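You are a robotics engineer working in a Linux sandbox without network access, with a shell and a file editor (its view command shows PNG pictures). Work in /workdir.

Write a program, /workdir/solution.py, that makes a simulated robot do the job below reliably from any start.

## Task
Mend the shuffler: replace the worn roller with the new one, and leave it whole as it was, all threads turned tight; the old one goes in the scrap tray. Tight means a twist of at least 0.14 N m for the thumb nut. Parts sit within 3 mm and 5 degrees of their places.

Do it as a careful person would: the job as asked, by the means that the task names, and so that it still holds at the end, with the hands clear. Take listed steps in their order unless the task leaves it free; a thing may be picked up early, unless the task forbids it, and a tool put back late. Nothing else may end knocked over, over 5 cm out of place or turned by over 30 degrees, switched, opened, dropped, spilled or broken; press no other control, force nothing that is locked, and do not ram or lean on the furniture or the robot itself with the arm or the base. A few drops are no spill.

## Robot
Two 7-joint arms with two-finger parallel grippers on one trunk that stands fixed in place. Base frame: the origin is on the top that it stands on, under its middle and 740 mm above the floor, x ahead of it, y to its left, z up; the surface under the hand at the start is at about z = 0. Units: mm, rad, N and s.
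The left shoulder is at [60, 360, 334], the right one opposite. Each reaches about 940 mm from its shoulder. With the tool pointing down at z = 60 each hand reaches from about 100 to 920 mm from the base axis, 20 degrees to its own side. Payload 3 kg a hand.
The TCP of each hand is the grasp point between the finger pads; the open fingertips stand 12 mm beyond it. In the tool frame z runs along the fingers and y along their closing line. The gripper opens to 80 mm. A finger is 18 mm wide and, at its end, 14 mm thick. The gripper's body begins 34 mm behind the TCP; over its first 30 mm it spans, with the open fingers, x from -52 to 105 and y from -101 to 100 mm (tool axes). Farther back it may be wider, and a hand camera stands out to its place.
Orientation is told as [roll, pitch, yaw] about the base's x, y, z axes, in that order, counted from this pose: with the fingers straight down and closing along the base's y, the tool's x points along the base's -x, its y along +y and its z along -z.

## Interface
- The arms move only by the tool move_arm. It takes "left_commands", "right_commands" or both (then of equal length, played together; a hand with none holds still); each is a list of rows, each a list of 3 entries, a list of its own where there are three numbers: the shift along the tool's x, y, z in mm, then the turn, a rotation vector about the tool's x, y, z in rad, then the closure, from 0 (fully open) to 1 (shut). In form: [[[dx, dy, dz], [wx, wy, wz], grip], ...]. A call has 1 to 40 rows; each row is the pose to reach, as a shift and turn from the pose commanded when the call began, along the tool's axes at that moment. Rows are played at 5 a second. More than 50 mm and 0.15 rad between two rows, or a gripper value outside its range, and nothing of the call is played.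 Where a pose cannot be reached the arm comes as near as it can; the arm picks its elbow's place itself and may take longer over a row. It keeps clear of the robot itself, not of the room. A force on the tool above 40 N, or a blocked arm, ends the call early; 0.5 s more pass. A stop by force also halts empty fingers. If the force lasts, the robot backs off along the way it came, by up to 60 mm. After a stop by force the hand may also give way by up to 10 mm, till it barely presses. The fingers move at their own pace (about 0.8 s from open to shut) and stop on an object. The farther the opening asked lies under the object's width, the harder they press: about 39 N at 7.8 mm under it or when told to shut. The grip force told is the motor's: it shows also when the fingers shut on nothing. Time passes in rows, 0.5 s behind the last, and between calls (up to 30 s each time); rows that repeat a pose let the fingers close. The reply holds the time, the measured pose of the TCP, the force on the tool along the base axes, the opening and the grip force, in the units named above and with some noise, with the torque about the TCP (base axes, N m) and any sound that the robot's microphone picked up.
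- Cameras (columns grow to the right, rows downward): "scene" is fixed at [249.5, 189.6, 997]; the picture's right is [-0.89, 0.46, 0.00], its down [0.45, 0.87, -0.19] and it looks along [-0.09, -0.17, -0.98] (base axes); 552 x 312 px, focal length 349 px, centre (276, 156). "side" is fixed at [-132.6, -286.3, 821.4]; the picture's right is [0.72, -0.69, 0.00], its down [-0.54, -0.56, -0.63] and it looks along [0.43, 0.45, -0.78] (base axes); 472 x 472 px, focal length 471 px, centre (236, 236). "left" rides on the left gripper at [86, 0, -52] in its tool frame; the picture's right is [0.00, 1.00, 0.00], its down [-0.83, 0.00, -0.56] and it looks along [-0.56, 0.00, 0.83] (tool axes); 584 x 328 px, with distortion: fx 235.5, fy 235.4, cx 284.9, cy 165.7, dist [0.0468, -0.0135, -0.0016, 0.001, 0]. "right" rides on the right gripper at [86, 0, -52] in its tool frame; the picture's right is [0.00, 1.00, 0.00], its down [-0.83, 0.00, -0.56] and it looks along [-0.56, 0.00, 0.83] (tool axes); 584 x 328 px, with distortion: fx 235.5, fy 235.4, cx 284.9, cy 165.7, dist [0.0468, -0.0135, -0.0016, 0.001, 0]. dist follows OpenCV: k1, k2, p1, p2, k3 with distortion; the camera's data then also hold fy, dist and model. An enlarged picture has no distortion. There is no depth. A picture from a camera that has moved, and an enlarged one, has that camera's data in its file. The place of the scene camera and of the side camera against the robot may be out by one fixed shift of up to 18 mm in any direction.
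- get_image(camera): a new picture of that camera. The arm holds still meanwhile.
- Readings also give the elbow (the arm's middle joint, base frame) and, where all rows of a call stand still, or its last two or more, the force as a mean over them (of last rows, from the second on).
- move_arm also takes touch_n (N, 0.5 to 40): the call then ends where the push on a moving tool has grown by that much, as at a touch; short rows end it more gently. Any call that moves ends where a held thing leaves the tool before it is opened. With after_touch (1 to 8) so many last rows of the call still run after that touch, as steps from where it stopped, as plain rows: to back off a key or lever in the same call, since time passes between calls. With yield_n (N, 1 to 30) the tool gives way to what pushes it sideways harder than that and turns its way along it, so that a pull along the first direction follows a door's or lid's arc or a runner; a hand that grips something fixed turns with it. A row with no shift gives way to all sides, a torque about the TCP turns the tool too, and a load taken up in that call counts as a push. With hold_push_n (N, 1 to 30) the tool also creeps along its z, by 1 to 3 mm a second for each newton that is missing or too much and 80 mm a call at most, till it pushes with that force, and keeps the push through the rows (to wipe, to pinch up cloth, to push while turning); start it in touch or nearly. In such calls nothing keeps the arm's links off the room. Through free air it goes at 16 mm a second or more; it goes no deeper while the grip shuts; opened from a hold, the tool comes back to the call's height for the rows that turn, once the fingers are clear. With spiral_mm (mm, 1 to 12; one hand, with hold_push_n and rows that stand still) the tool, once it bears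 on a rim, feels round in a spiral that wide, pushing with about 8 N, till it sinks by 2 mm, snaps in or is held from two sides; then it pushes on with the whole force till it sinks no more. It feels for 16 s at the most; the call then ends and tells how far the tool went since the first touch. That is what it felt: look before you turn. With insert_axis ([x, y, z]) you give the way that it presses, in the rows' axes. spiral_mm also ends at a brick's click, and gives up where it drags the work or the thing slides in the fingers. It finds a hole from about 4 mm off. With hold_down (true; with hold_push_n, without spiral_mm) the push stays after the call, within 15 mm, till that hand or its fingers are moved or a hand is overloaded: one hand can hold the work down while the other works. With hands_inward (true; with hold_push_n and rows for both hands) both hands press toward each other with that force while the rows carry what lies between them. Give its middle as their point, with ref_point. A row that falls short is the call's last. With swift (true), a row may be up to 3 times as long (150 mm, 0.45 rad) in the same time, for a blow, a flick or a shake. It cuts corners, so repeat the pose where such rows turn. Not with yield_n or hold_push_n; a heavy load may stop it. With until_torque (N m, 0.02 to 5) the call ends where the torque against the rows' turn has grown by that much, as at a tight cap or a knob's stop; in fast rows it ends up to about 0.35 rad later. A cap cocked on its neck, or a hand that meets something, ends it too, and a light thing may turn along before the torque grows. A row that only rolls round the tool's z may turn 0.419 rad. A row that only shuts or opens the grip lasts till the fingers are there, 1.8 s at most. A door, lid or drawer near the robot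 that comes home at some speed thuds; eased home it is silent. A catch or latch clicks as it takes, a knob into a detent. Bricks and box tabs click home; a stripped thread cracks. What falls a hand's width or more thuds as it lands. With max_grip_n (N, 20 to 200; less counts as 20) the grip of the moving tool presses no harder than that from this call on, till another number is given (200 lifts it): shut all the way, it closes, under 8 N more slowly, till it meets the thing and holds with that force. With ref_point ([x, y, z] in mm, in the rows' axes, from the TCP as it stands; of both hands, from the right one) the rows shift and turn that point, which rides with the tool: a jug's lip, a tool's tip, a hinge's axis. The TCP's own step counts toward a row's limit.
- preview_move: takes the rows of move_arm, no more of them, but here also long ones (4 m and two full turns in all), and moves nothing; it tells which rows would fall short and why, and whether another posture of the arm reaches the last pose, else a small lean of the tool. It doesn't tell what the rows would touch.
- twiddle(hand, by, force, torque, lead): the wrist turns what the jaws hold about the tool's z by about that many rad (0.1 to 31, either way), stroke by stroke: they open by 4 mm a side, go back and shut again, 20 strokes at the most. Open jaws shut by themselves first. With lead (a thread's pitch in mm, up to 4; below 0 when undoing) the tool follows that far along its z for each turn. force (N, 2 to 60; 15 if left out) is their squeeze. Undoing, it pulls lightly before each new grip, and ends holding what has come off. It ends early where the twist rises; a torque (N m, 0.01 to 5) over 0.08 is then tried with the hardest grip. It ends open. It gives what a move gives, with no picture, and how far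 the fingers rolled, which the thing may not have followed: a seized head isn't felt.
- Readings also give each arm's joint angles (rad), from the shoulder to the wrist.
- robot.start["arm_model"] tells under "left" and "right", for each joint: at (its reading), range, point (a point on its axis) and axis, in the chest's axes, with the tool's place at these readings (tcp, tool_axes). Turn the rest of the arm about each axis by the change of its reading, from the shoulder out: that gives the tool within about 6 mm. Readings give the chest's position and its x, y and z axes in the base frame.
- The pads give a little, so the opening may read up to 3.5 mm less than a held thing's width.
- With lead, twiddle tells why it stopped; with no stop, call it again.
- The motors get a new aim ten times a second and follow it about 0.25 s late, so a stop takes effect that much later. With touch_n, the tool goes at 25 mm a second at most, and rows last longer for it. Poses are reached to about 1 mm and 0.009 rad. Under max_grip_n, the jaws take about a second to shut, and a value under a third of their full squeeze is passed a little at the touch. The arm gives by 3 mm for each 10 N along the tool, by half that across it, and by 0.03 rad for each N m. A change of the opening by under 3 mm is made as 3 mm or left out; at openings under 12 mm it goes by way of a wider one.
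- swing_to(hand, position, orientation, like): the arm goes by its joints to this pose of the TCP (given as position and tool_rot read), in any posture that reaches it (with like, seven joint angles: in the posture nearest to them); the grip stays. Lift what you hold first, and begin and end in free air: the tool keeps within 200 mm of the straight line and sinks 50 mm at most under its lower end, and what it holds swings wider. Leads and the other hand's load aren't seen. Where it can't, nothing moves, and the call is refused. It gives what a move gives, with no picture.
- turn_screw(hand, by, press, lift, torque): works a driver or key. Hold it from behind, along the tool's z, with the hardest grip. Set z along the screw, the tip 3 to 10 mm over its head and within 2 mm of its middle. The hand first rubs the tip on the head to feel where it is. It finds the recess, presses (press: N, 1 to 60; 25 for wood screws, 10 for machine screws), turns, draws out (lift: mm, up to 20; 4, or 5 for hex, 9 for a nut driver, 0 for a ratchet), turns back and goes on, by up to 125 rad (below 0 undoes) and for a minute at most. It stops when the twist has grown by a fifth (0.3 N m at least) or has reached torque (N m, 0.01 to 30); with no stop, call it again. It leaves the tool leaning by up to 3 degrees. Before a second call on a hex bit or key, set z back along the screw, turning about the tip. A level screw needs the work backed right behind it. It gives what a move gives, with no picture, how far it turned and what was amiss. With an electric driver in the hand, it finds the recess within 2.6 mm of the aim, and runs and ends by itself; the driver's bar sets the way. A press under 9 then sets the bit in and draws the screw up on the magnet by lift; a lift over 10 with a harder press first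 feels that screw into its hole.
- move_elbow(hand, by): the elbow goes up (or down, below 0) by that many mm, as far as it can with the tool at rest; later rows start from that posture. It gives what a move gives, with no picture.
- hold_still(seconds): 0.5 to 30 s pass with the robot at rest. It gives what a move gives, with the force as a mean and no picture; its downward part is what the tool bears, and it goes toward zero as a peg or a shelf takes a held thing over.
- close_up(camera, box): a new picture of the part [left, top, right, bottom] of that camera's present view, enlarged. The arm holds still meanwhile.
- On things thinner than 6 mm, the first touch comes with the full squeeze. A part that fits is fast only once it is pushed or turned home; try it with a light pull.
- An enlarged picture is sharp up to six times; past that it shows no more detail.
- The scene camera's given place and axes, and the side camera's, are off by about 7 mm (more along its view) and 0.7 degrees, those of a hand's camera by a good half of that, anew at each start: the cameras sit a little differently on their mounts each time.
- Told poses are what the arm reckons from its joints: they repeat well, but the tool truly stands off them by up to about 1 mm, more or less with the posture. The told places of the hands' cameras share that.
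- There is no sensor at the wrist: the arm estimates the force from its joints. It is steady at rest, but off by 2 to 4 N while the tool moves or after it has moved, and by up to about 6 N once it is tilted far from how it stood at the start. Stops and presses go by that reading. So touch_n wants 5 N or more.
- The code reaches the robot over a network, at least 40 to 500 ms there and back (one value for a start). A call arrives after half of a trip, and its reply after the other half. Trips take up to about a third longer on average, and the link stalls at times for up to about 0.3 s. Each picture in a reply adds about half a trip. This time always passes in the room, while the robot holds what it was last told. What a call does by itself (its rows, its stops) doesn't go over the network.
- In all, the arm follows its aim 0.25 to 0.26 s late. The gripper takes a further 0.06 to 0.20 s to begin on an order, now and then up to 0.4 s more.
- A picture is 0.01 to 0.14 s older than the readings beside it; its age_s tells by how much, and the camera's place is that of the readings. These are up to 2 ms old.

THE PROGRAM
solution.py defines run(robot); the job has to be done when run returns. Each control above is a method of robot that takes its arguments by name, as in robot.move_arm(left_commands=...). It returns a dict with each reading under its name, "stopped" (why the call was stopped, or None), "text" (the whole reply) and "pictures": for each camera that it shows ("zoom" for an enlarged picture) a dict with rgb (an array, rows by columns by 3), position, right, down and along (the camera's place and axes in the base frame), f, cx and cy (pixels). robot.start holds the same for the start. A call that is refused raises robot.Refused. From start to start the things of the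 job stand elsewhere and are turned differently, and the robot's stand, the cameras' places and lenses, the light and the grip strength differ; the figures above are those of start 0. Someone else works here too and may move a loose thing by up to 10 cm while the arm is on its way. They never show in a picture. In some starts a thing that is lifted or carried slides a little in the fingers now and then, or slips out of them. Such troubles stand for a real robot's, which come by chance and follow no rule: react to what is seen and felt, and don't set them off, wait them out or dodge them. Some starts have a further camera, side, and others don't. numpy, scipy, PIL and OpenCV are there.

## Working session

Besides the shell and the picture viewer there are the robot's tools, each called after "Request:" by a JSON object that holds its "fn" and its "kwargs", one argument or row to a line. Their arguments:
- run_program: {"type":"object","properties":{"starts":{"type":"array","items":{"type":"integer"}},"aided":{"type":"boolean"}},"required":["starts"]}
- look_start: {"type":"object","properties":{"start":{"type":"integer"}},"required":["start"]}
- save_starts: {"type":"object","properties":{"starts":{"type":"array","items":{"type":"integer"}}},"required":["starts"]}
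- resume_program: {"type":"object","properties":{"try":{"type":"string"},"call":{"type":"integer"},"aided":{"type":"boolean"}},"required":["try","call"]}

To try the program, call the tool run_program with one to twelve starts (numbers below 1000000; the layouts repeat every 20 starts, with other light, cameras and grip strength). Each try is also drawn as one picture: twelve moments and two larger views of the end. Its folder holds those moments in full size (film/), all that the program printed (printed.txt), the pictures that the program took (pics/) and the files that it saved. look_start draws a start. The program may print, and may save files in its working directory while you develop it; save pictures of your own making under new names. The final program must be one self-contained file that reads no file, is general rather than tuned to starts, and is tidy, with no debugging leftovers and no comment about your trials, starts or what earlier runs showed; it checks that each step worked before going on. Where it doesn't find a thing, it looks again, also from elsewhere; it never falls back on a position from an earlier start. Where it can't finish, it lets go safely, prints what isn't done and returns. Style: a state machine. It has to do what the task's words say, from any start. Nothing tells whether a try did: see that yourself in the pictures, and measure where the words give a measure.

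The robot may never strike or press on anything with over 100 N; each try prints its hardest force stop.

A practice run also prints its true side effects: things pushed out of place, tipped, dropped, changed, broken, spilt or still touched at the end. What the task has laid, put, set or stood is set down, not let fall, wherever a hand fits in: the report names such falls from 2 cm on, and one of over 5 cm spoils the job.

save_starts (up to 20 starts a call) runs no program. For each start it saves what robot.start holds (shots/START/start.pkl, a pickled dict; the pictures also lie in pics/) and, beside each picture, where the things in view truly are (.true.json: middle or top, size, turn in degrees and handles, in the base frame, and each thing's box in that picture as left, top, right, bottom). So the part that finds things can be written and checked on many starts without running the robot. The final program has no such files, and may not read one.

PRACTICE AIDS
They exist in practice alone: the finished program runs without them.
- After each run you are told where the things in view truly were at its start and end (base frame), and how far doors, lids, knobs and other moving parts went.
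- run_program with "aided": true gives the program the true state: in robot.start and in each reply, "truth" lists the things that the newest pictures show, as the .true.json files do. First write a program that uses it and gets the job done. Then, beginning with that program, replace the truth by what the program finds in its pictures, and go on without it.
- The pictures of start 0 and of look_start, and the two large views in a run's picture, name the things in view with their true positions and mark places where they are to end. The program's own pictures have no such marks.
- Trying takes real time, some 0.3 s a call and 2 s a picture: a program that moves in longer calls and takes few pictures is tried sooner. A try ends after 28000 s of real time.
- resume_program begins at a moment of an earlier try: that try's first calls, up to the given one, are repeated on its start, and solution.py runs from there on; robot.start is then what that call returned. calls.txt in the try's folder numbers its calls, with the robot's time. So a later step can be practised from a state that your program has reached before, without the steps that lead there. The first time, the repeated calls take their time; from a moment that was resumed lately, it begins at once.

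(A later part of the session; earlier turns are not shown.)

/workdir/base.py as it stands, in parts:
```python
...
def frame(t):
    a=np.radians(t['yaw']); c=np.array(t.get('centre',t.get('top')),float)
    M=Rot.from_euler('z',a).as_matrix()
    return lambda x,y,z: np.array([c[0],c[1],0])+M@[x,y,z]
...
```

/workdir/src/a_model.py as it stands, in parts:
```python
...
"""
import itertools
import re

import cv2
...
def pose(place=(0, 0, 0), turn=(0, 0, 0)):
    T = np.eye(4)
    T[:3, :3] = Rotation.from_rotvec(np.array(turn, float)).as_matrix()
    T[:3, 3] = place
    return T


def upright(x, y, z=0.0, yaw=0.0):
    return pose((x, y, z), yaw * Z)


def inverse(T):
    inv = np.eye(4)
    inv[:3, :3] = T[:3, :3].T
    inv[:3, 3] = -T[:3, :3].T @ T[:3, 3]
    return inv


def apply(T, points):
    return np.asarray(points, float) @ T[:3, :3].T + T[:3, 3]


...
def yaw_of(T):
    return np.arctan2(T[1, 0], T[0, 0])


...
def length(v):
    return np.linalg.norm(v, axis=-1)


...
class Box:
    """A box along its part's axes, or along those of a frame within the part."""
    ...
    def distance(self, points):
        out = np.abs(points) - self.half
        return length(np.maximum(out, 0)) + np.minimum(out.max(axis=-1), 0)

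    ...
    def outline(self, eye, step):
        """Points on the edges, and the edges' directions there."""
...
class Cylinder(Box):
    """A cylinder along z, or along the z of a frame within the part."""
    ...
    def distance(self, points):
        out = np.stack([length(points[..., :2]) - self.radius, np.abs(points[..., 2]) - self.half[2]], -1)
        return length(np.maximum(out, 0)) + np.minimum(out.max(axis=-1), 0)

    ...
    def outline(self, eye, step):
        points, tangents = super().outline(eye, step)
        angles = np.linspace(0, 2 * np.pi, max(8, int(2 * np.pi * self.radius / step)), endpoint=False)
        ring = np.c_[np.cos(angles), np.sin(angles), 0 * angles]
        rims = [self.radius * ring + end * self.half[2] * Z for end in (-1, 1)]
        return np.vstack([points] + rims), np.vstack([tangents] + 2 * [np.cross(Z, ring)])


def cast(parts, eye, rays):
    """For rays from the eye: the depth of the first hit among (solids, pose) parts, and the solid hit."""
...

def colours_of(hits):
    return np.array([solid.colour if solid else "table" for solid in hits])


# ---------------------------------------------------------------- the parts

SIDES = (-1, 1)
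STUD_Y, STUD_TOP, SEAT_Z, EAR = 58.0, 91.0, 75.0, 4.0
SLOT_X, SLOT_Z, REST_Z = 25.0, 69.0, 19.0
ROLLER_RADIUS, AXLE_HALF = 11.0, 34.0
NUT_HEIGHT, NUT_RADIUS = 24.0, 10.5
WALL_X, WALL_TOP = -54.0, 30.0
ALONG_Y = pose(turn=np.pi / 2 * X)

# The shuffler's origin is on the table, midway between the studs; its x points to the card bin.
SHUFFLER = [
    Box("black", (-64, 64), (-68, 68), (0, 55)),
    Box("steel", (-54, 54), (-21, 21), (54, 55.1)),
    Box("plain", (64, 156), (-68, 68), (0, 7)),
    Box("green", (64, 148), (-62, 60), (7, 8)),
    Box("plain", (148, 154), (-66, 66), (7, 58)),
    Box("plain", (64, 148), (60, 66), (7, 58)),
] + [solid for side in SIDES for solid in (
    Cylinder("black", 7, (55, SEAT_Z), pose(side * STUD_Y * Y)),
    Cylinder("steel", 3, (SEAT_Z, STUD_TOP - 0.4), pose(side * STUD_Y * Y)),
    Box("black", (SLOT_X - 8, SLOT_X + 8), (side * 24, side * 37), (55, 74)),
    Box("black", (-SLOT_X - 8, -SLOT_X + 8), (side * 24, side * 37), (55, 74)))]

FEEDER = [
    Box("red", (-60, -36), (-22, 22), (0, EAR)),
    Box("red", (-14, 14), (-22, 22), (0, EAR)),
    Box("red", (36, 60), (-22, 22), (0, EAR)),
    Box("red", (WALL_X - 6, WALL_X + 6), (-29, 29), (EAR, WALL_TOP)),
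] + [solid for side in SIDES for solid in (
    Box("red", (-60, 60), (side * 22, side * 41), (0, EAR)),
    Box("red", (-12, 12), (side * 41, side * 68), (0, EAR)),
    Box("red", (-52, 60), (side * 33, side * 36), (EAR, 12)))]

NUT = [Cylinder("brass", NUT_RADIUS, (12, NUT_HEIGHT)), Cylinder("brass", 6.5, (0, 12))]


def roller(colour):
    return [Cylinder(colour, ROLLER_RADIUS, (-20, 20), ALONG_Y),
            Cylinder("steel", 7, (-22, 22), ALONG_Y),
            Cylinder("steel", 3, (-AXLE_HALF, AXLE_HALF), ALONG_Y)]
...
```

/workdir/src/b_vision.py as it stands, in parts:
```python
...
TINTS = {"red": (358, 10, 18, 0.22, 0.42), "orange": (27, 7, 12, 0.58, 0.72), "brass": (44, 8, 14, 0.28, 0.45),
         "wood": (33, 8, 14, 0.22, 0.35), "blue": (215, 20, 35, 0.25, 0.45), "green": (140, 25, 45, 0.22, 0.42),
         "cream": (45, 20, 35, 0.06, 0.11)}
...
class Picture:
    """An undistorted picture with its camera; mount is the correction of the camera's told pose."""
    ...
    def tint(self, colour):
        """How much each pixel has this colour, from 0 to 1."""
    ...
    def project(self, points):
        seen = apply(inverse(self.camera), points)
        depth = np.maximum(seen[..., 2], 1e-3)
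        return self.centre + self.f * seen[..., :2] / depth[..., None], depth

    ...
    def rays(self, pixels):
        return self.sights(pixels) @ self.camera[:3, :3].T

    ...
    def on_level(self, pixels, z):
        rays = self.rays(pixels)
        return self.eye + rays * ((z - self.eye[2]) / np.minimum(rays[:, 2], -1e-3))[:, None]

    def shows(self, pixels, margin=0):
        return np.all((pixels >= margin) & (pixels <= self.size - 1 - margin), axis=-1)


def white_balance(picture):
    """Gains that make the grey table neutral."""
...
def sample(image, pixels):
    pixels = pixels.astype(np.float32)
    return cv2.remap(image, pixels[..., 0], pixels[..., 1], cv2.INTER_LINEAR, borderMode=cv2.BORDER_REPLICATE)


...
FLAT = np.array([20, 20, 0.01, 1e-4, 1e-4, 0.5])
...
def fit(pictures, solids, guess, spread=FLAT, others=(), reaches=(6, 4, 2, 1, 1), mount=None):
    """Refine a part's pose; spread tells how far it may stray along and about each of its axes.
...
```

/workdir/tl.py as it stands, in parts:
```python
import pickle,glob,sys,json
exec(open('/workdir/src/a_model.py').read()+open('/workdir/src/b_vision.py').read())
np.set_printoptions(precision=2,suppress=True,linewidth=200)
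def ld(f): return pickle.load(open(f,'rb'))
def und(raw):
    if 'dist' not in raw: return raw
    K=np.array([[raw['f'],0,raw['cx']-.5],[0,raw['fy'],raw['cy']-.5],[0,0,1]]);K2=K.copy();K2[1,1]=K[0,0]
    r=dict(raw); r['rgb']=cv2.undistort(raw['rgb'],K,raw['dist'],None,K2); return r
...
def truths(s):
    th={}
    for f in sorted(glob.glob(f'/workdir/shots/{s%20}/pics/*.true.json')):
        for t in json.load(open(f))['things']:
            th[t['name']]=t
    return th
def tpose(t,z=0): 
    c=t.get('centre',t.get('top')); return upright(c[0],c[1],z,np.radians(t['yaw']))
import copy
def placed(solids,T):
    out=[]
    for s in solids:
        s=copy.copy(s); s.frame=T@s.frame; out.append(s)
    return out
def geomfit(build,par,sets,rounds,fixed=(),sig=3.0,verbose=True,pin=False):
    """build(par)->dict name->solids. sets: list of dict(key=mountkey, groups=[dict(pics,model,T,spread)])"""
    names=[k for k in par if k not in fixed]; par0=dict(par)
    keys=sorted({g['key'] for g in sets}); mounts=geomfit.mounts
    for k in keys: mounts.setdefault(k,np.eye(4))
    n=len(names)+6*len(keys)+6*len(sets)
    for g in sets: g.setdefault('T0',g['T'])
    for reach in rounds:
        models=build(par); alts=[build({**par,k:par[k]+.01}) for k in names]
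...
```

View /workdir/v/a.png

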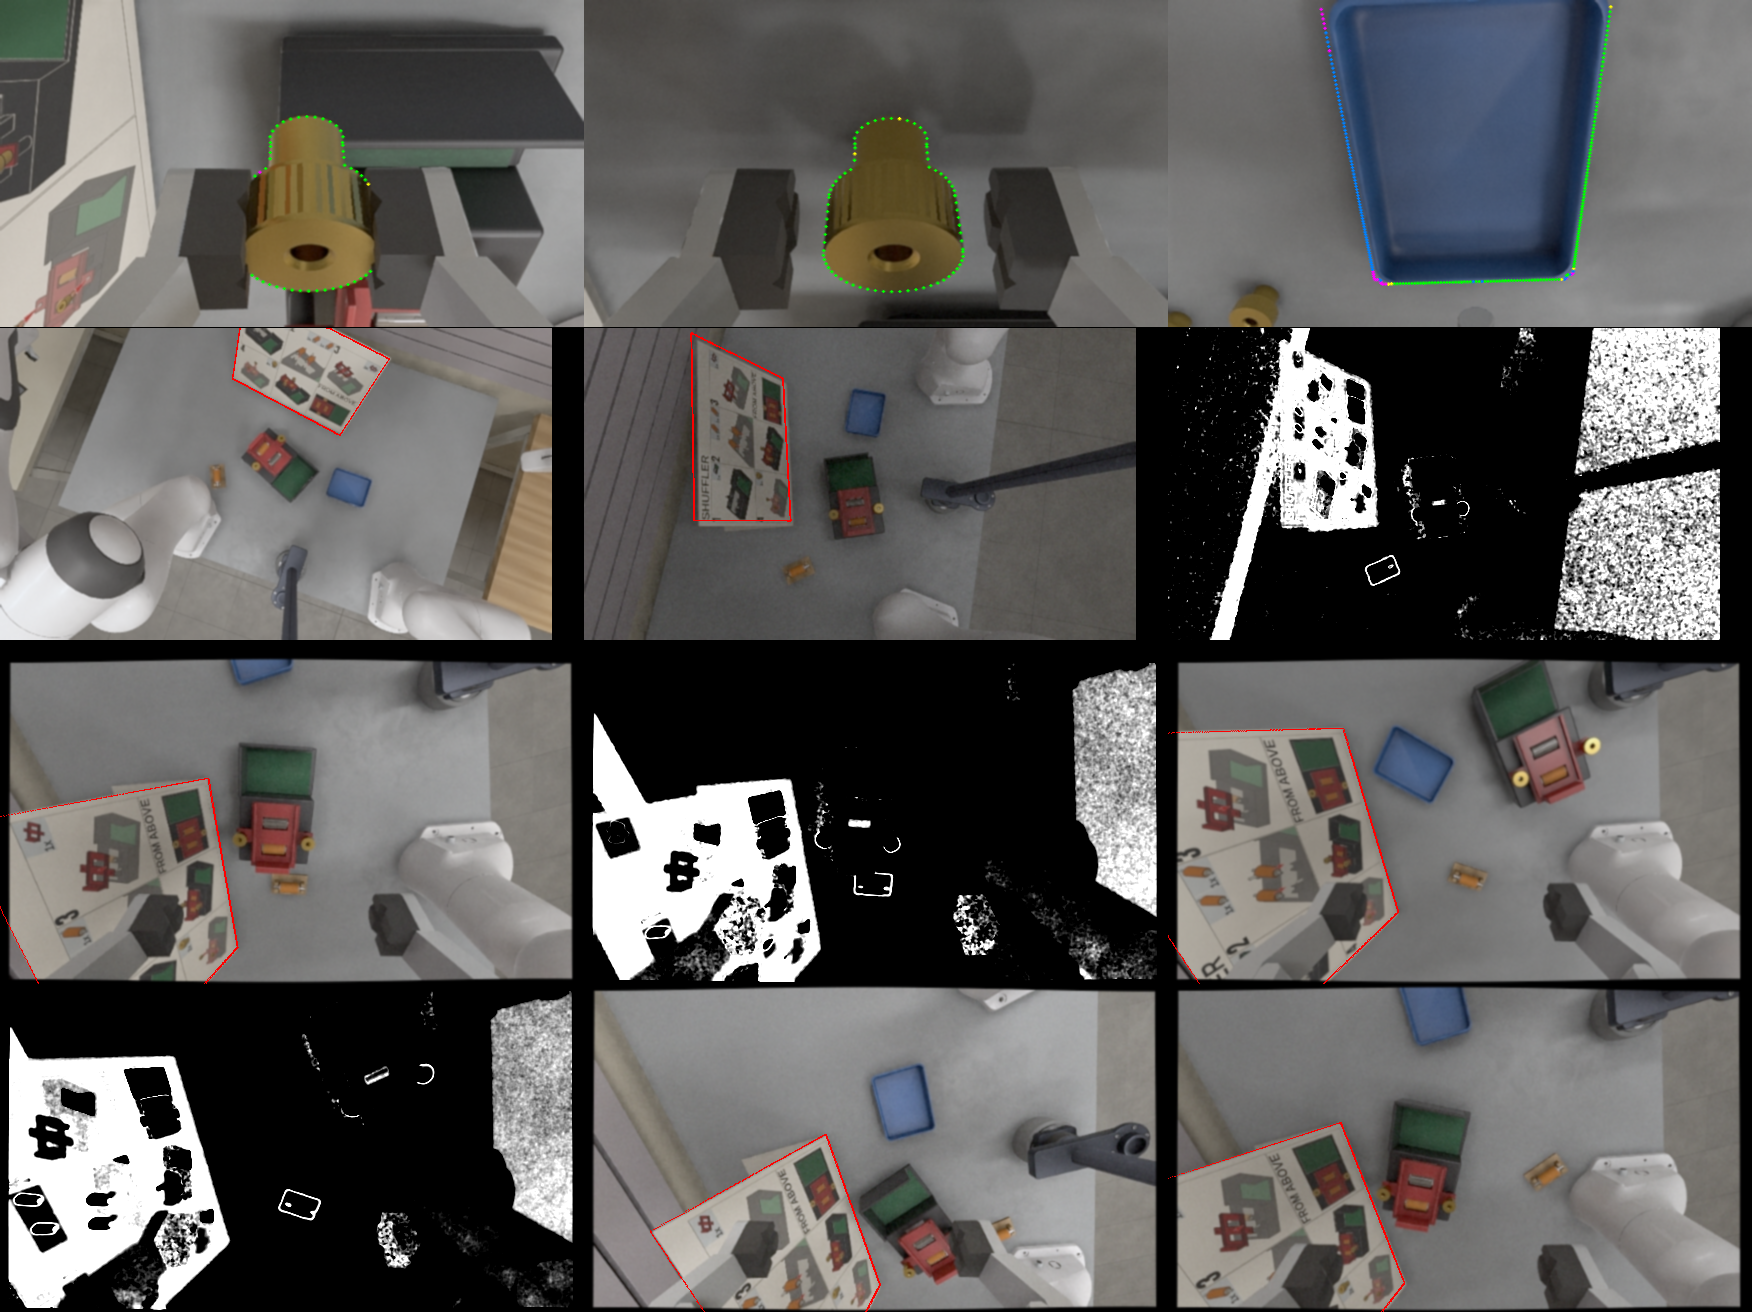

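```bash
cd /workdir && python3 - <<'EOF'
s=open('src/a_model.py').read()
a=s.index('# ---------------------------------------------------------------- the parts')
s=s[:a].replace("import itertools\nimport re\n","import copy\nimport itertools\n")
s=s.replace('''def colours_of(hits):
    return np.array([solid.colour if solid else "table" for solid in hits])
''','''def colours_of(hits):
    return np.array([solid.colour if solid else "table" for solid in hits])


def placed(solids, T, colour=None):
    """Copies of the solids at this pose, in another colour if one is given."""
    copies = [copy.copy(solid) for solid in solids]
    for solid in copies:
        solid.frame, solid.colour = T @ solid.frame, colour or solid.colour
    return copies


def edge_points(solids, step):
    return np.vstack([apply(solid.frame, solid.outline(1e3 * X, step)[0]) for solid in solids])


def top_view(solids, step, border=0.0):
    """A grid of the points that show from above, with their colours."""
    corners = edge_points(solids, 10)
    low, high = corners.min(axis=0) - border, corners.max(axis=0) + border
    axes = [(low[k] + high[k]) / 2 + step * np.arange(-n, n + 1)
            for k, n in enumerate(((high - low)[:2] / step / 2).astype(int))]
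    grid = np.array([(x, y, 0.0) for x in axes[0] for y in axes[1]])
    eye = (low + high) / 2 + 1e5 * Z
    depth, hits = cast([(solids, np.eye(4))], eye, grid - eye)
    return eye + (grid - eye) * np.minimum(depth, 1)[:, None], colours_of(hits)


def gap(solids, points):
    """The least distance of the points from the solids."""
    return min(solid.distance(apply(inverse(solid.frame), points)).min(initial=1e3) for solid in solids)
''')
s+='''# ---------------------------------------------------------------- the parts

SIDES = (-1, 1)
STUD_Y, STUD_TOP, SEAT_Z, PLATE = 58.0, 90.5, 75.0, 4.0
SLOT_X, SLOT_Z, REST_Z = 24.5, 68.6, 19.0
ROLLER_RADIUS, AXLE_HALF = 11.0, 34.0
NUT_HEIGHT = 23.8
WALL_X, WALL_TOP = -53.1, 29.4
TRAY_FLOOR = 4.0
ALONG_Y = pose(turn=np.pi / 2 * X)

# The shuffler's origin is on the table, midway between the studs; its x points to the card bin.
# Solids of the colour "plain" hide what is behind them and are kept clear of, but are not measured.
SHUFFLER = [
    Box("black", (-62.7, 66.7), (-67.6, 67.6), (0, 55), fillet=4.3),
    Box("steel", (-53.1, 54.9), (-22.05, 22.05), (54, 55.1)),
    Box("plain", (66.7, 157), (-68, 68), (0, 15.5)),
    Box("green", (66.7, 148.7), (-59.9, 59.9), (15.5, 16.5)),
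    Box("plain", (148.7, 155), (-66, 66), (15, 62)),
    Box("plain", (66.7, 148.7), (59.9, 66), (15, 62)),
] + [Cylinder("black", 7.2, (55, SEAT_Z), pose(side * STUD_Y * Y), 0.7) for side in SIDES] + [
    Box("plain", (slot * SLOT_X - 8, slot * SLOT_X + 8), (side * 24, side * 37), (55, 75))
    for slot in SIDES for side in SIDES]

STUD = [Cylinder("steel", 3.05, (SEAT_Z - STUD_TOP, 0), fillet=1.0)]

FEEDER = [Box("red", x, (-22.7, 22.7), (0, PLATE), fillet=0.4) for x in ((-58.9, -36.3), (-13.5, 13.5), (36.3, 61))] + [
    Box("red", (WALL_X - 5.8, WALL_X + 5.8), (-29.8, 29.8), (2, WALL_TOP), fillet=1.8),
] + [solid for side in SIDES for solid in (
    Box("red", (-58.9, 61), (side * 22.7, side * 41), (0, PLATE), fillet=0.4),
    Box("red", (-11.95, 11.95), (side * 41, side * 67.7), (0, PLATE), fillet=0.4),
    Box("red", (-51, 61), (side * 33, side * 36.9), (2, 11.4), fillet=0.7))]

NUT = [Cylinder("brass", 11.7, (12.4, NUT_HEIGHT), fillet=0.4), Cylinder("brass", 7.3, (0, 12.4))]
# On the feeder a nut's flanks mirror the red plate, so only its top is measured there.
SEATED_NUT = [Cylinder("brass", 11.55, (NUT_HEIGHT - 0.5, NUT_HEIGHT - 0.3)),
              Cylinder("plain", 11.4, (12.4, NUT_HEIGHT - 0.5)), Cylinder("plain", 7.3, (0, 12.4))]

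ROLLER = [Cylinder("orange", ROLLER_RADIUS, (-19.85, 19.85), ALONG_Y, 0.5),
          Cylinder("plain", 7, (-22, 22), ALONG_Y), Cylinder("plain", 3, (-AXLE_HALF, AXLE_HALF), ALONG_Y)]
WORN_ROLLER = placed(ROLLER, np.eye(4), "plain")

REST = [Box("plain", (-25, 25), (-40, 40), (0, 4))] + [
    Box("plain", (side * 4, side * 11.5), (end * 24.5, end * 32.3), (4, 21)) for side in SIDES for end in SIDES]

TRAY = [Box("blue", (-61, 61), (-46, 46), (0, TRAY_FLOOR))] + [solid for side in SIDES for solid in (
    Box("blue", (-61, 61), (side * 46, side * 48.5), (0, 24.5)),
    Box("blue", (side * 61, side * 63.5), (-46, 46), (0, 24.5)))]

LEAFLET = [Box("cream", (-210, 210), (0, 3), (0, 305), pose(-96 * Y, -0.52 * X)),
           Box("plain", (-205, 205), (-60, 96), (0, 50))]

# The left arm's base and the camera mast, drawn slim: the robot itself has the last word on them.
STAND = [Cylinder("plain", 58, (0, 400), pose((60, 360, 0))), Box("plain", (-60, 62), (-30, 30), (0, 95))]

HAND = [Box("plain", (-28, 28), (-102, 102), (-100, -34)),
        Box("plain", (-54, 0), (-40, 40), (-100, -42)),
        Box("plain", (28, 112), (-20, 20), (-100, -36)),
        Cylinder("plain", 50, (-170, -100)),
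        Cylinder("plain", 70, (-270, -170))]


def fingers(width):
    """The two fingers at this opening, in the tool frame."""
    return [solid for side in SIDES for solid in (
        Box("plain", (-9, 9), (side * width / 2, side * (width / 2 + 14)), (-8, 11.5)),
        Box("plain", (-11, 11), (side * (width / 2 + 4), side * (width / 2 + 26)), (-34, -8)))]
'''
open('src/a_model.py','w').write(s)
s=open('src/b_vision.py').read()
s+='''

# ---------------------------------------------------------------- finding a part by its colours

def on_table(points):
    return (points[:, 0] > 40) & (points[:, 0] < 760) & (np.abs(points[:, 1]) < 580)


def search(picture, solids, key, others=(), level=0.0):
    """The flat pose at which the part's colours best match the picture, and the match from 0 to 1.
    The key colour tells where to try; pixels that show one of the other parts are passed over."""
    size = np.ptp(edge_points(solids, 10), axis=0)[:2].max()
    points, colours = top_view(placed(solids, pose(level * Z)), size / 18, 0.15 * size)
    tints = [colour for colour in TINTS if np.sum(colours == colour) >= 4]
    anchor = points[colours == key].mean(axis=0)
    cell = 0.15 * np.ptp(points[colours == key], axis=0)[:2].min()

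    pixels = np.argwhere(picture.tint(key)[::2, ::2] > 0.5)[:, ::-1] * 2.0
    seeds = picture.on_level(pixels, anchor[2])
    keep = on_table(seeds)
    cells, first = np.unique(np.round(seeds[keep, :2] / cell), axis=0, return_index=True)
    cells = cells[np.isinf(cast(others, picture.eye, picture.rays(pixels[keep][first]))[0])]
    if not len(cells):
        return None, 0.0

    def match(trials):
        cos, sin = np.cos(trials[:, 2:]), np.sin(trials[:, 2:])
        dx, dy = (points - anchor)[:, :2].T
        world = np.stack([trials[:, :1] + cos * dx - sin * dy, trials[:, 1:2] + sin * dx + cos * dy,
                          points[:, 2] + 0 * cos], axis=-1)
        seen = picture.project(world)[0]
        shown, total = picture.shows(seen), 0
        for colour in tints:
            level, own = sample(picture.tint(colour), seen) * shown, colours == colour
            total += level[:, own].sum(axis=1) / np.maximum(shown[:, own].sum(axis=1), 0.7 * own.sum())
            total -= 1.5 * level[:, ~own].sum(axis=1) / np.maximum(shown[:, ~own].sum(axis=1), 1)
        return total / len(tints)

    cells = cells[::len(cells) // 1500 + 1] * cell
    trials = [np.c_[cells, np.full(len(cells), yaw)] for yaw in np.arange(0, 2 * np.pi, np.pi / 12)]
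    scores, trials = np.concatenate([match(batch) for batch in trials]), np.vstack(trials)
    moves = np.array(list(itertools.product((0, -1, 1), repeat=3))) * (cell, cell, np.pi / 16)
    best = []
    for trial in trials[np.argsort(-scores)[:8]]:
        for scale in (1, 1, 0.5, 0.5, 0.25, 0.25, 0.12, 0.06):
            scores = match(trial + scale * moves)
            trial = trial + scale * moves[scores.argmax()]
        best.append((scores.max(), *trial))
    score, x, y, yaw = max(best)
    return upright(x, y, level, yaw) @ pose((-anchor[0], -anchor[1], 0)), score
'''
open('src/b_vision.py','w').write(s)
s=open('tl.py').read()
a=s.index('def placed('); b=s.index('def geomfit')
open('tl.py','w').write(s[:a]+s[b:])
EOF
cat > t6.py <<'EOF'
from tl import *
import time
whole=SHUFFLER+placed(FEEDER,pose(75*Z))+[x for s in SIDES for x in placed(SEATED_NUT,pose((0,58*s,79)))+placed(WORN_ROLLER,pose((24.5*s,0,68.6)))]
def err(T,t,per=360):
    if T is None: return '      -      '
    U=tpose(t); return '%5.1f %6.1f'%(length((T-U)[:2,3]),(np.degrees(yaw_of(T)-yaw_of(U))+per/2)%per-per/2)
for s in (1,3,4,7,8,9,10,12,14,15,16,18):
    th=truths(s)
    for n in ('scene','s1','s2'):
        raw=und(ld(f'runs/010_start{s}/{n}.pkl')); g=white_balance(Picture(raw,1)); p=Picture(raw,g)
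        for t in raw['truth']: th[t['name']]=t
        t0=time.time()
        L,a=search(p,LEAFLET,'cream'); oth=[(LEAFLET,L)] if a>.4 else []
        S,b=search(p,whole,'red',oth); oth+=[(whole,S)] if b>.4 else []
        R,c=search(p,ROLLER,'orange',oth,19); Tr,d=search(p,TRAY,'blue',oth)
        print('%2d %5s'%(s,n),'L %.2f'%a,err(L,th['leaflet']),'| S %.2f'%b,err(S,th['card feeder']),'| R %.2f'%c,err(R,th['new roller'],180),'| T %.2f'%d,err(Tr,th['scrap tray'],180),'%.1fs'%(time.time()-t0))
EOF
python3 t6.py
```

```text
 1 scene L 0.54  54.4  179.5 | S 0.85   5.9   -0.2 | R 0.67   5.6    0.0 | T 0.75   4.9    0.7 0.5s
 1    s1 L 0.56  83.4  175.4 | S 0.49   2.1   -2.5 | R 0.83  16.5   -2.4 | T 0.59  16.3   -0.7 0.4s
 1    s2 L 0.49  82.7  177.5 | S 0.88   4.7   -0.5 | R 0.66   6.8   -1.4 | T 0.00       -       0.4s
 3 scene L 0.61  65.8 -179.4 | S 0.86  11.2    0.1 | R 0.76  14.3    4.4 | T 0.77   8.7    0.9 0.5s
 3    s1 L 0.59  77.3  179.2 | S 0.66  11.8   -4.1 | R 0.52  21.6    5.6 | T 0.62   2.5    0.7 0.4s
 3    s2 L 0.50 150.1  167.0 | S 0.88   7.9   -0.6 | R 0.61   8.6    1.3 | T 0.00       -       0.4s
 4 scene L 0.69 640.1 -166.8 | S 0.83   5.5    1.0 | R 0.64   6.4    9.7 | T 0.78   7.2    0.1 0.5s
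 4    s1 L 0.56 116.3 -175.4 | S 0.74   5.2   -1.5 | R 0.86  24.6    3.8 | T 0.72   3.7   -0.3 0.4s
 4    s2 L 0.60 153.9  169.7 | S 0.92   2.7   -0.7 | R 0.63  12.5   -5.6 | T 0.77  18.2  -89.3 0.4s
 7 scene L 0.59 181.5  179.0 | S 0.22 225.3 -138.5 | R 0.66  14.9    7.3 | T 0.74  14.6    0.3 0.5s
 7    s1 L 0.61  66.0 -171.9 | S 0.61   4.3   -2.1 | R 0.53 532.7   -8.4 | T 0.74   5.5   -0.0 0.4s
 7    s2 L 0.48  74.0  177.5 | S 0.92   5.0    0.1 | R 0.64   8.9    0.4 | T 0.26  55.0   74.3 0.4s
 8 scene L 0.64  35.5  177.9 | S 0.86  24.0   -0.9 | R 0.74  26.0    2.4 | T 0.73  20.3   -0.7 0.3s
 8    s1 L 0.58  98.3  178.7 | S 0.61   5.8   -1.0 | R 0.83  20.1   19.1 | T 0.65   6.7   -0.4 0.3s
 8    s2 L 0.53 144.5 -129.2 | S 0.84   3.7   -1.4 | R 0.64   9.6    6.6 | T 0.72   3.4    0.0 0.3s
 9 scene L 0.57  91.4 -173.3 | S 0.81  17.5    0.3 | R 0.60  13.0   -6.1 | T 0.79  18.3   -0.7 0.4s
 9    s1 L 0.58  87.8 -178.2 | S 0.87   8.5   -1.1 | R 0.79   6.8   -2.1 | T 0.68   6.3   -0.7 0.3s
 9    s2 L 0.67 191.4  179.4 | S 0.87   6.8   -0.6 | R 0.65   2.5   -5.4 | T 0.00       -       0.3s
10 scene L 0.72 432.2  163.6 | S 0.86  18.7   -1.8 | R 0.70  15.9    4.9 | T 0.78  14.2   -0.3 0.4s
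10    s1 L 0.64 132.5  167.8 | S 0.75   6.9    1.9 | R 0.77  20.9  -27.4 | T 0.64   6.9   -0.3 0.4s
10    s2 L 0.53  57.0  170.6 | S 0.79   6.4    0.6 | R 0.65  10.0   -3.7 | T 0.00       -       0.3s
12 scene L 0.62  61.3  177.8 | S 0.85  27.0   -0.3 | R 0.72  25.5    3.0 | T 0.77  24.5   -0.3 0.5s
12    s1 L 0.65 101.6 -168.6 | S 0.43   9.5    0.4 | R 0.84  14.7   -5.0 | T 0.70   4.3    0.0 0.4s
12    s2 L 0.53  61.6  179.9 | S 0.90   7.6    1.1 | R 0.62   7.0   -6.9 | T 0.40  35.7   74.3 0.4s
14 scene L 0.59  55.9  178.8 | S 0.87   9.0   -1.4 | R 0.67   6.9    0.8 | T 0.74   5.6    0.4 0.4s
14    s1 L 0.50 147.1 -177.7 | S 0.76   6.1   -0.3 | R 0.10  20.2   67.5 | T 0.67  10.1   -0.3 0.4s
14    s2 L 0.58  47.2  176.9 | S 0.92   7.0   -0.4 | R 0.64  12.4    4.7 | T 0.39  37.3   74.3 0.4s
15 scene L 0.77 707.4 -173.0 | S 0.84   4.4    0.5 | R 0.61  13.1   -7.4 | T 0.77  12.1   -0.3 0.5s
15    s1 L 0.59  73.9 -175.8 | S 0.79   5.7   -2.7 | R 0.66  26.2  -14.5 | T 0.72   3.3    0.0 0.4s
15    s2 L 0.46  63.4  173.6 | S 0.88   5.3    0.6 | R 0.59  13.1    1.6 | T 0.32  37.7  -89.3 0.4s
16 scene L 0.71 166.4  179.7 | S 0.13 155.2   48.6 | R 0.75  15.4   -2.4 | T 0.76  12.1   -1.6 0.5s
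16    s1 L 0.59 227.0 -179.7 | S 0.41  24.3   15.6 | R 0.22 450.2  -17.1 | T 0.59   7.1    0.9 0.4s
16    s2 L 0.73 162.4 -179.0 | S 0.89  10.9    0.1 | R 0.65   4.5   -5.6 | T 0.74  25.8   75.3 0.4s
18 scene L 0.53 499.5 -165.7 | S 0.88   3.4    0.1 | R 0.70   5.3   -0.4 | T 0.76   8.1   -0.4 0.4s
18    s1 L 0.61  80.2 -171.6 | S 0.69   4.9   -2.3 | R 0.40 556.6   24.2 | T 0.72   8.6    0.0 0.3s
18    s2 L 0.48 152.8 -135.7 | S 0.92   1.6   -0.4 | R 0.55 609.6  -19.1 | T 0.76   0.6   -0.7 0.5s
```

```bash
cd /workdir && python3 - <<'EOF'
s=open('src/b_vision.py').read()
a=s.index('def search(')
s=s[:a]+'''def search(pictures, solids, key, others=(), level=0.0):
    """The flat pose at which the part's colours best match the pictures, and the match from 0 to 1.
    The key colour tells where to try; pixels that show one of the other parts are passed over."""
    size = np.ptp(edge_points(solids, 10), axis=0)[:2].max()
    points, colours = top_view(placed(solids, pose(level * Z)), size / 18, 0.15 * size)
    tints = [colour for colour in TINTS if np.sum(colours == colour) >= 4]
    tinted, rim = points[np.isin(colours, tints)], ~np.isin(colours, tints)
    points[rim, 2] = tinted[length(points[rim, None, :2] - tinted[:, :2]).argmin(axis=1), 2]
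    anchor = points[colours == key].mean(axis=0)
    cell = 0.15 * np.ptp(points[colours == key], axis=0)[:2].min()

    seeds = []
    for picture in pictures:
        pixels = np.argwhere(picture.tint(key)[::2, ::2] > 0.5)[:, ::-1] * 2.0
        pixels = pixels[::len(pixels) // 5000 + 1]
        pixels = pixels[np.isinf(cast(others, picture.eye, picture.rays(pixels))[0])]
        seeds.append(picture.on_level(pixels, anchor[2]))
    seeds = np.vstack(seeds)
    cells = np.unique(np.round(seeds[on_table(seeds), :2] / cell), axis=0) * cell
    if not len(cells):
        return None, 0.0

    def match(trials):
        cos, sin = np.cos(trials[:, 2:]), np.sin(trials[:, 2:])
        dx, dy = (points - anchor)[:, :2].T
        world = np.stack([trials[:, :1] + cos * dx - sin * dy, trials[:, 1:2] + sin * dx + cos * dy,
                          points[:, 2] + 0 * cos], axis=-1)
        views = [(picture, picture.project(world)[0]) for picture in pictures]
        shown, total = sum(picture.shows(seen) for picture, seen in views), 0
        for colour in tints:
            tint = sum(sample(picture.tint(colour), seen) * picture.shows(seen) for picture, seen in views)
            own = colours == colour
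            total += tint[:, own].sum(axis=1) / np.maximum(shown[:, own].sum(axis=1), 0.7 * own.sum())
            total -= tint[:, ~own].sum(axis=1) / np.maximum(shown[:, ~own].sum(axis=1), 1)
        return total / len(tints)

    cells = cells[::len(cells) // 1000 + 1]
    trials = [np.c_[cells, np.full(len(cells), yaw)] for yaw in np.arange(0, 2 * np.pi, np.pi / 12)]
    scores, trials = np.concatenate([match(batch) for batch in trials]), np.vstack(trials)
    moves = np.array(list(itertools.product((0, -1, 1), repeat=3))) * (cell, cell, np.pi / 16)
    best = []
    for trial in trials[np.argsort(-scores)[:12]]:
        for scale in (1, 1, 0.5, 0.5, 0.25, 0.25, 0.12, 0.06):
            scores = match(trial + scale * moves)
            trial = trial + scale * moves[scores.argmax()]
        best.append((scores.max(), *trial))
    score, x, y, yaw = max(best)
    return upright(x, y, level, yaw) @ pose((-anchor[0], -anchor[1], 0)), score
'''
open('src/b_vision.py','w').write(s)
EOF
cat > t6.py <<'EOF'
from tl import *
import time
whole=SHUFFLER+placed(FEEDER,pose(75*Z))+[x for s in SIDES for x in placed(SEATED_NUT,pose((0,58*s,79)))+placed(WORN_ROLLER,pose((24.5*s,0,68.6)))]
def err(T,t,per=360):
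    if T is None: return '     -      '
    U=tpose(t); return '%5.1f %6.1f'%(length((T-U)[:2,3]),(np.degrees(yaw_of(T)-yaw_of(U))+per/2)%per-per/2)
for s in (1,3,4,7,8,9,10,12,14,15,16,18):
    th=truths(s); ps=[]
    for n in ('s1','s2','scene'):
        raw=und(ld(f'runs/010_start{s}/{n}.pkl')); g=white_balance(Picture(raw,1)); ps.append(Picture(raw,g))
        for t in raw['truth']: th[t['name']]=t
    L,a=search(ps[:2],LEAFLET,'cream'); L2,a2=search(ps,LEAFLET,'cream')
    L3,a3,_=fit(ps[:2],LEAFLET,L2,FLAT*3,reaches=(30,20,12,8))
    print('%2d L %.2f'%(s,a),err(L,th['leaflet']),'%.2f'%a2,err(L2,th['leaflet']),'%.2f'%a3,err(L3,th['leaflet']),end=' ')
    oth=[(LEAFLET,L2)]
    S,b=search(ps[:2],whole,'red',oth); oth+=[(whole,S)]
    R,c=search(ps[:2],ROLLER,'orange',oth,19); Tr,d=search(ps[:2],TRAY,'blue',oth)
    print('| S %.2f'%b,err(S,th['card feeder']),'| R %.2f'%c,err(R,th['new roller'],180),'| T %.2f'%d,err(Tr,th['scrap tray'],180),end=' ')
    R,c=search(ps[1:2],ROLLER,'orange',oth,19);print('| R %.2f'%c,err(R,th['new roller'],180))
EOF
python3 t6.py
```

```text
 1 L 0.73   7.1    0.3 0.68   7.0    0.1 0.76   7.7    0.4 | S 0.70   1.6   -2.0 | R 0.74   8.5  -26.5 | T 0.69  15.8   -0.7 | R 0.81   6.9   -2.0
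 3 L 0.73  14.4    0.5 0.63   6.9    2.0 0.86   9.9    0.9 | S 0.81   7.9   -1.2 | R 0.55  11.1  -25.2 | T 0.75   7.4    0.5 | R 0.79   8.4    3.9
 4 L 0.72   7.1   -0.8 0.67   7.6    1.0 0.82   3.9    0.4 | S 0.88   3.4    0.3 | R 0.72  14.3   -8.5 | T 0.85   4.9    0.7 | R 0.79  13.2   -8.5
 7 L 0.70   6.9   -1.0 0.69   4.4   -0.3 0.83   3.7   -0.1 | S 0.80   4.2   -0.3 | R 0.53  12.8   24.6 | T 0.84   8.0    0.5 | R 0.85   9.2    1.4
 8 L 0.65   2.8    0.1 0.60  15.7    0.0 0.88   2.3   -0.1 | S 0.75   1.3   -0.9 | R 0.76  11.0   -0.6 | T 0.81   4.9    0.3 | R 0.81   9.3   -1.3
 9 L 0.72   0.7    0.8 0.69   2.2    1.0 0.85   5.5    0.2 | S 0.92   6.8   -0.6 | R 0.76   1.4   -2.6 | T 0.82   5.6   -0.4 | R 0.83   2.5   -5.4
10 L 0.73  12.0   -0.9 0.64  10.8   -0.9 0.90   6.4   -0.2 | S 0.78   5.6    0.7 | R 0.78  12.3   -0.5 | T 0.77   7.9    0.1 | R 0.87  10.7   -3.6
12 L 0.72   7.2    0.1 0.70   7.2    0.1 0.82   7.7    0.8 | S 0.70   8.5    1.5 | R 0.73  10.2   17.5 | T 0.84   2.3    0.3 | R 0.79   7.4   -4.3
14 L 0.66  14.5    0.4 0.68  11.1    0.3 0.73   8.4    0.2 | S 0.91   6.1   -0.3 | R 0.42  12.4    7.8 | T 0.84  10.8    0.1 | R 0.78  11.7   -6.9
15 L 0.67   8.7   -2.1 0.65 733.0 -178.6 0.00 733.0 -178.6 | S 0.88   5.9    0.1 | R 0.63  18.3  -25.2 | T 0.85   5.7   -0.9 | R 0.79  12.8   -2.0
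16 L 0.71  19.7    0.3 0.73 165.0  179.7 0.54 183.1 -179.9 | S 0.65  12.1    4.8 | R 0.41   4.4   -6.7 | T 0.80   9.4    0.7 | R 0.81   4.4   -6.7
18 L 0.67   5.5   -0.7 0.57   9.4    0.3 0.78   4.0   -0.4 | S 0.86   0.7   -0.1 | R 0.00      -       | T 0.85   1.7   -0.3 | R 0.00      -      
```

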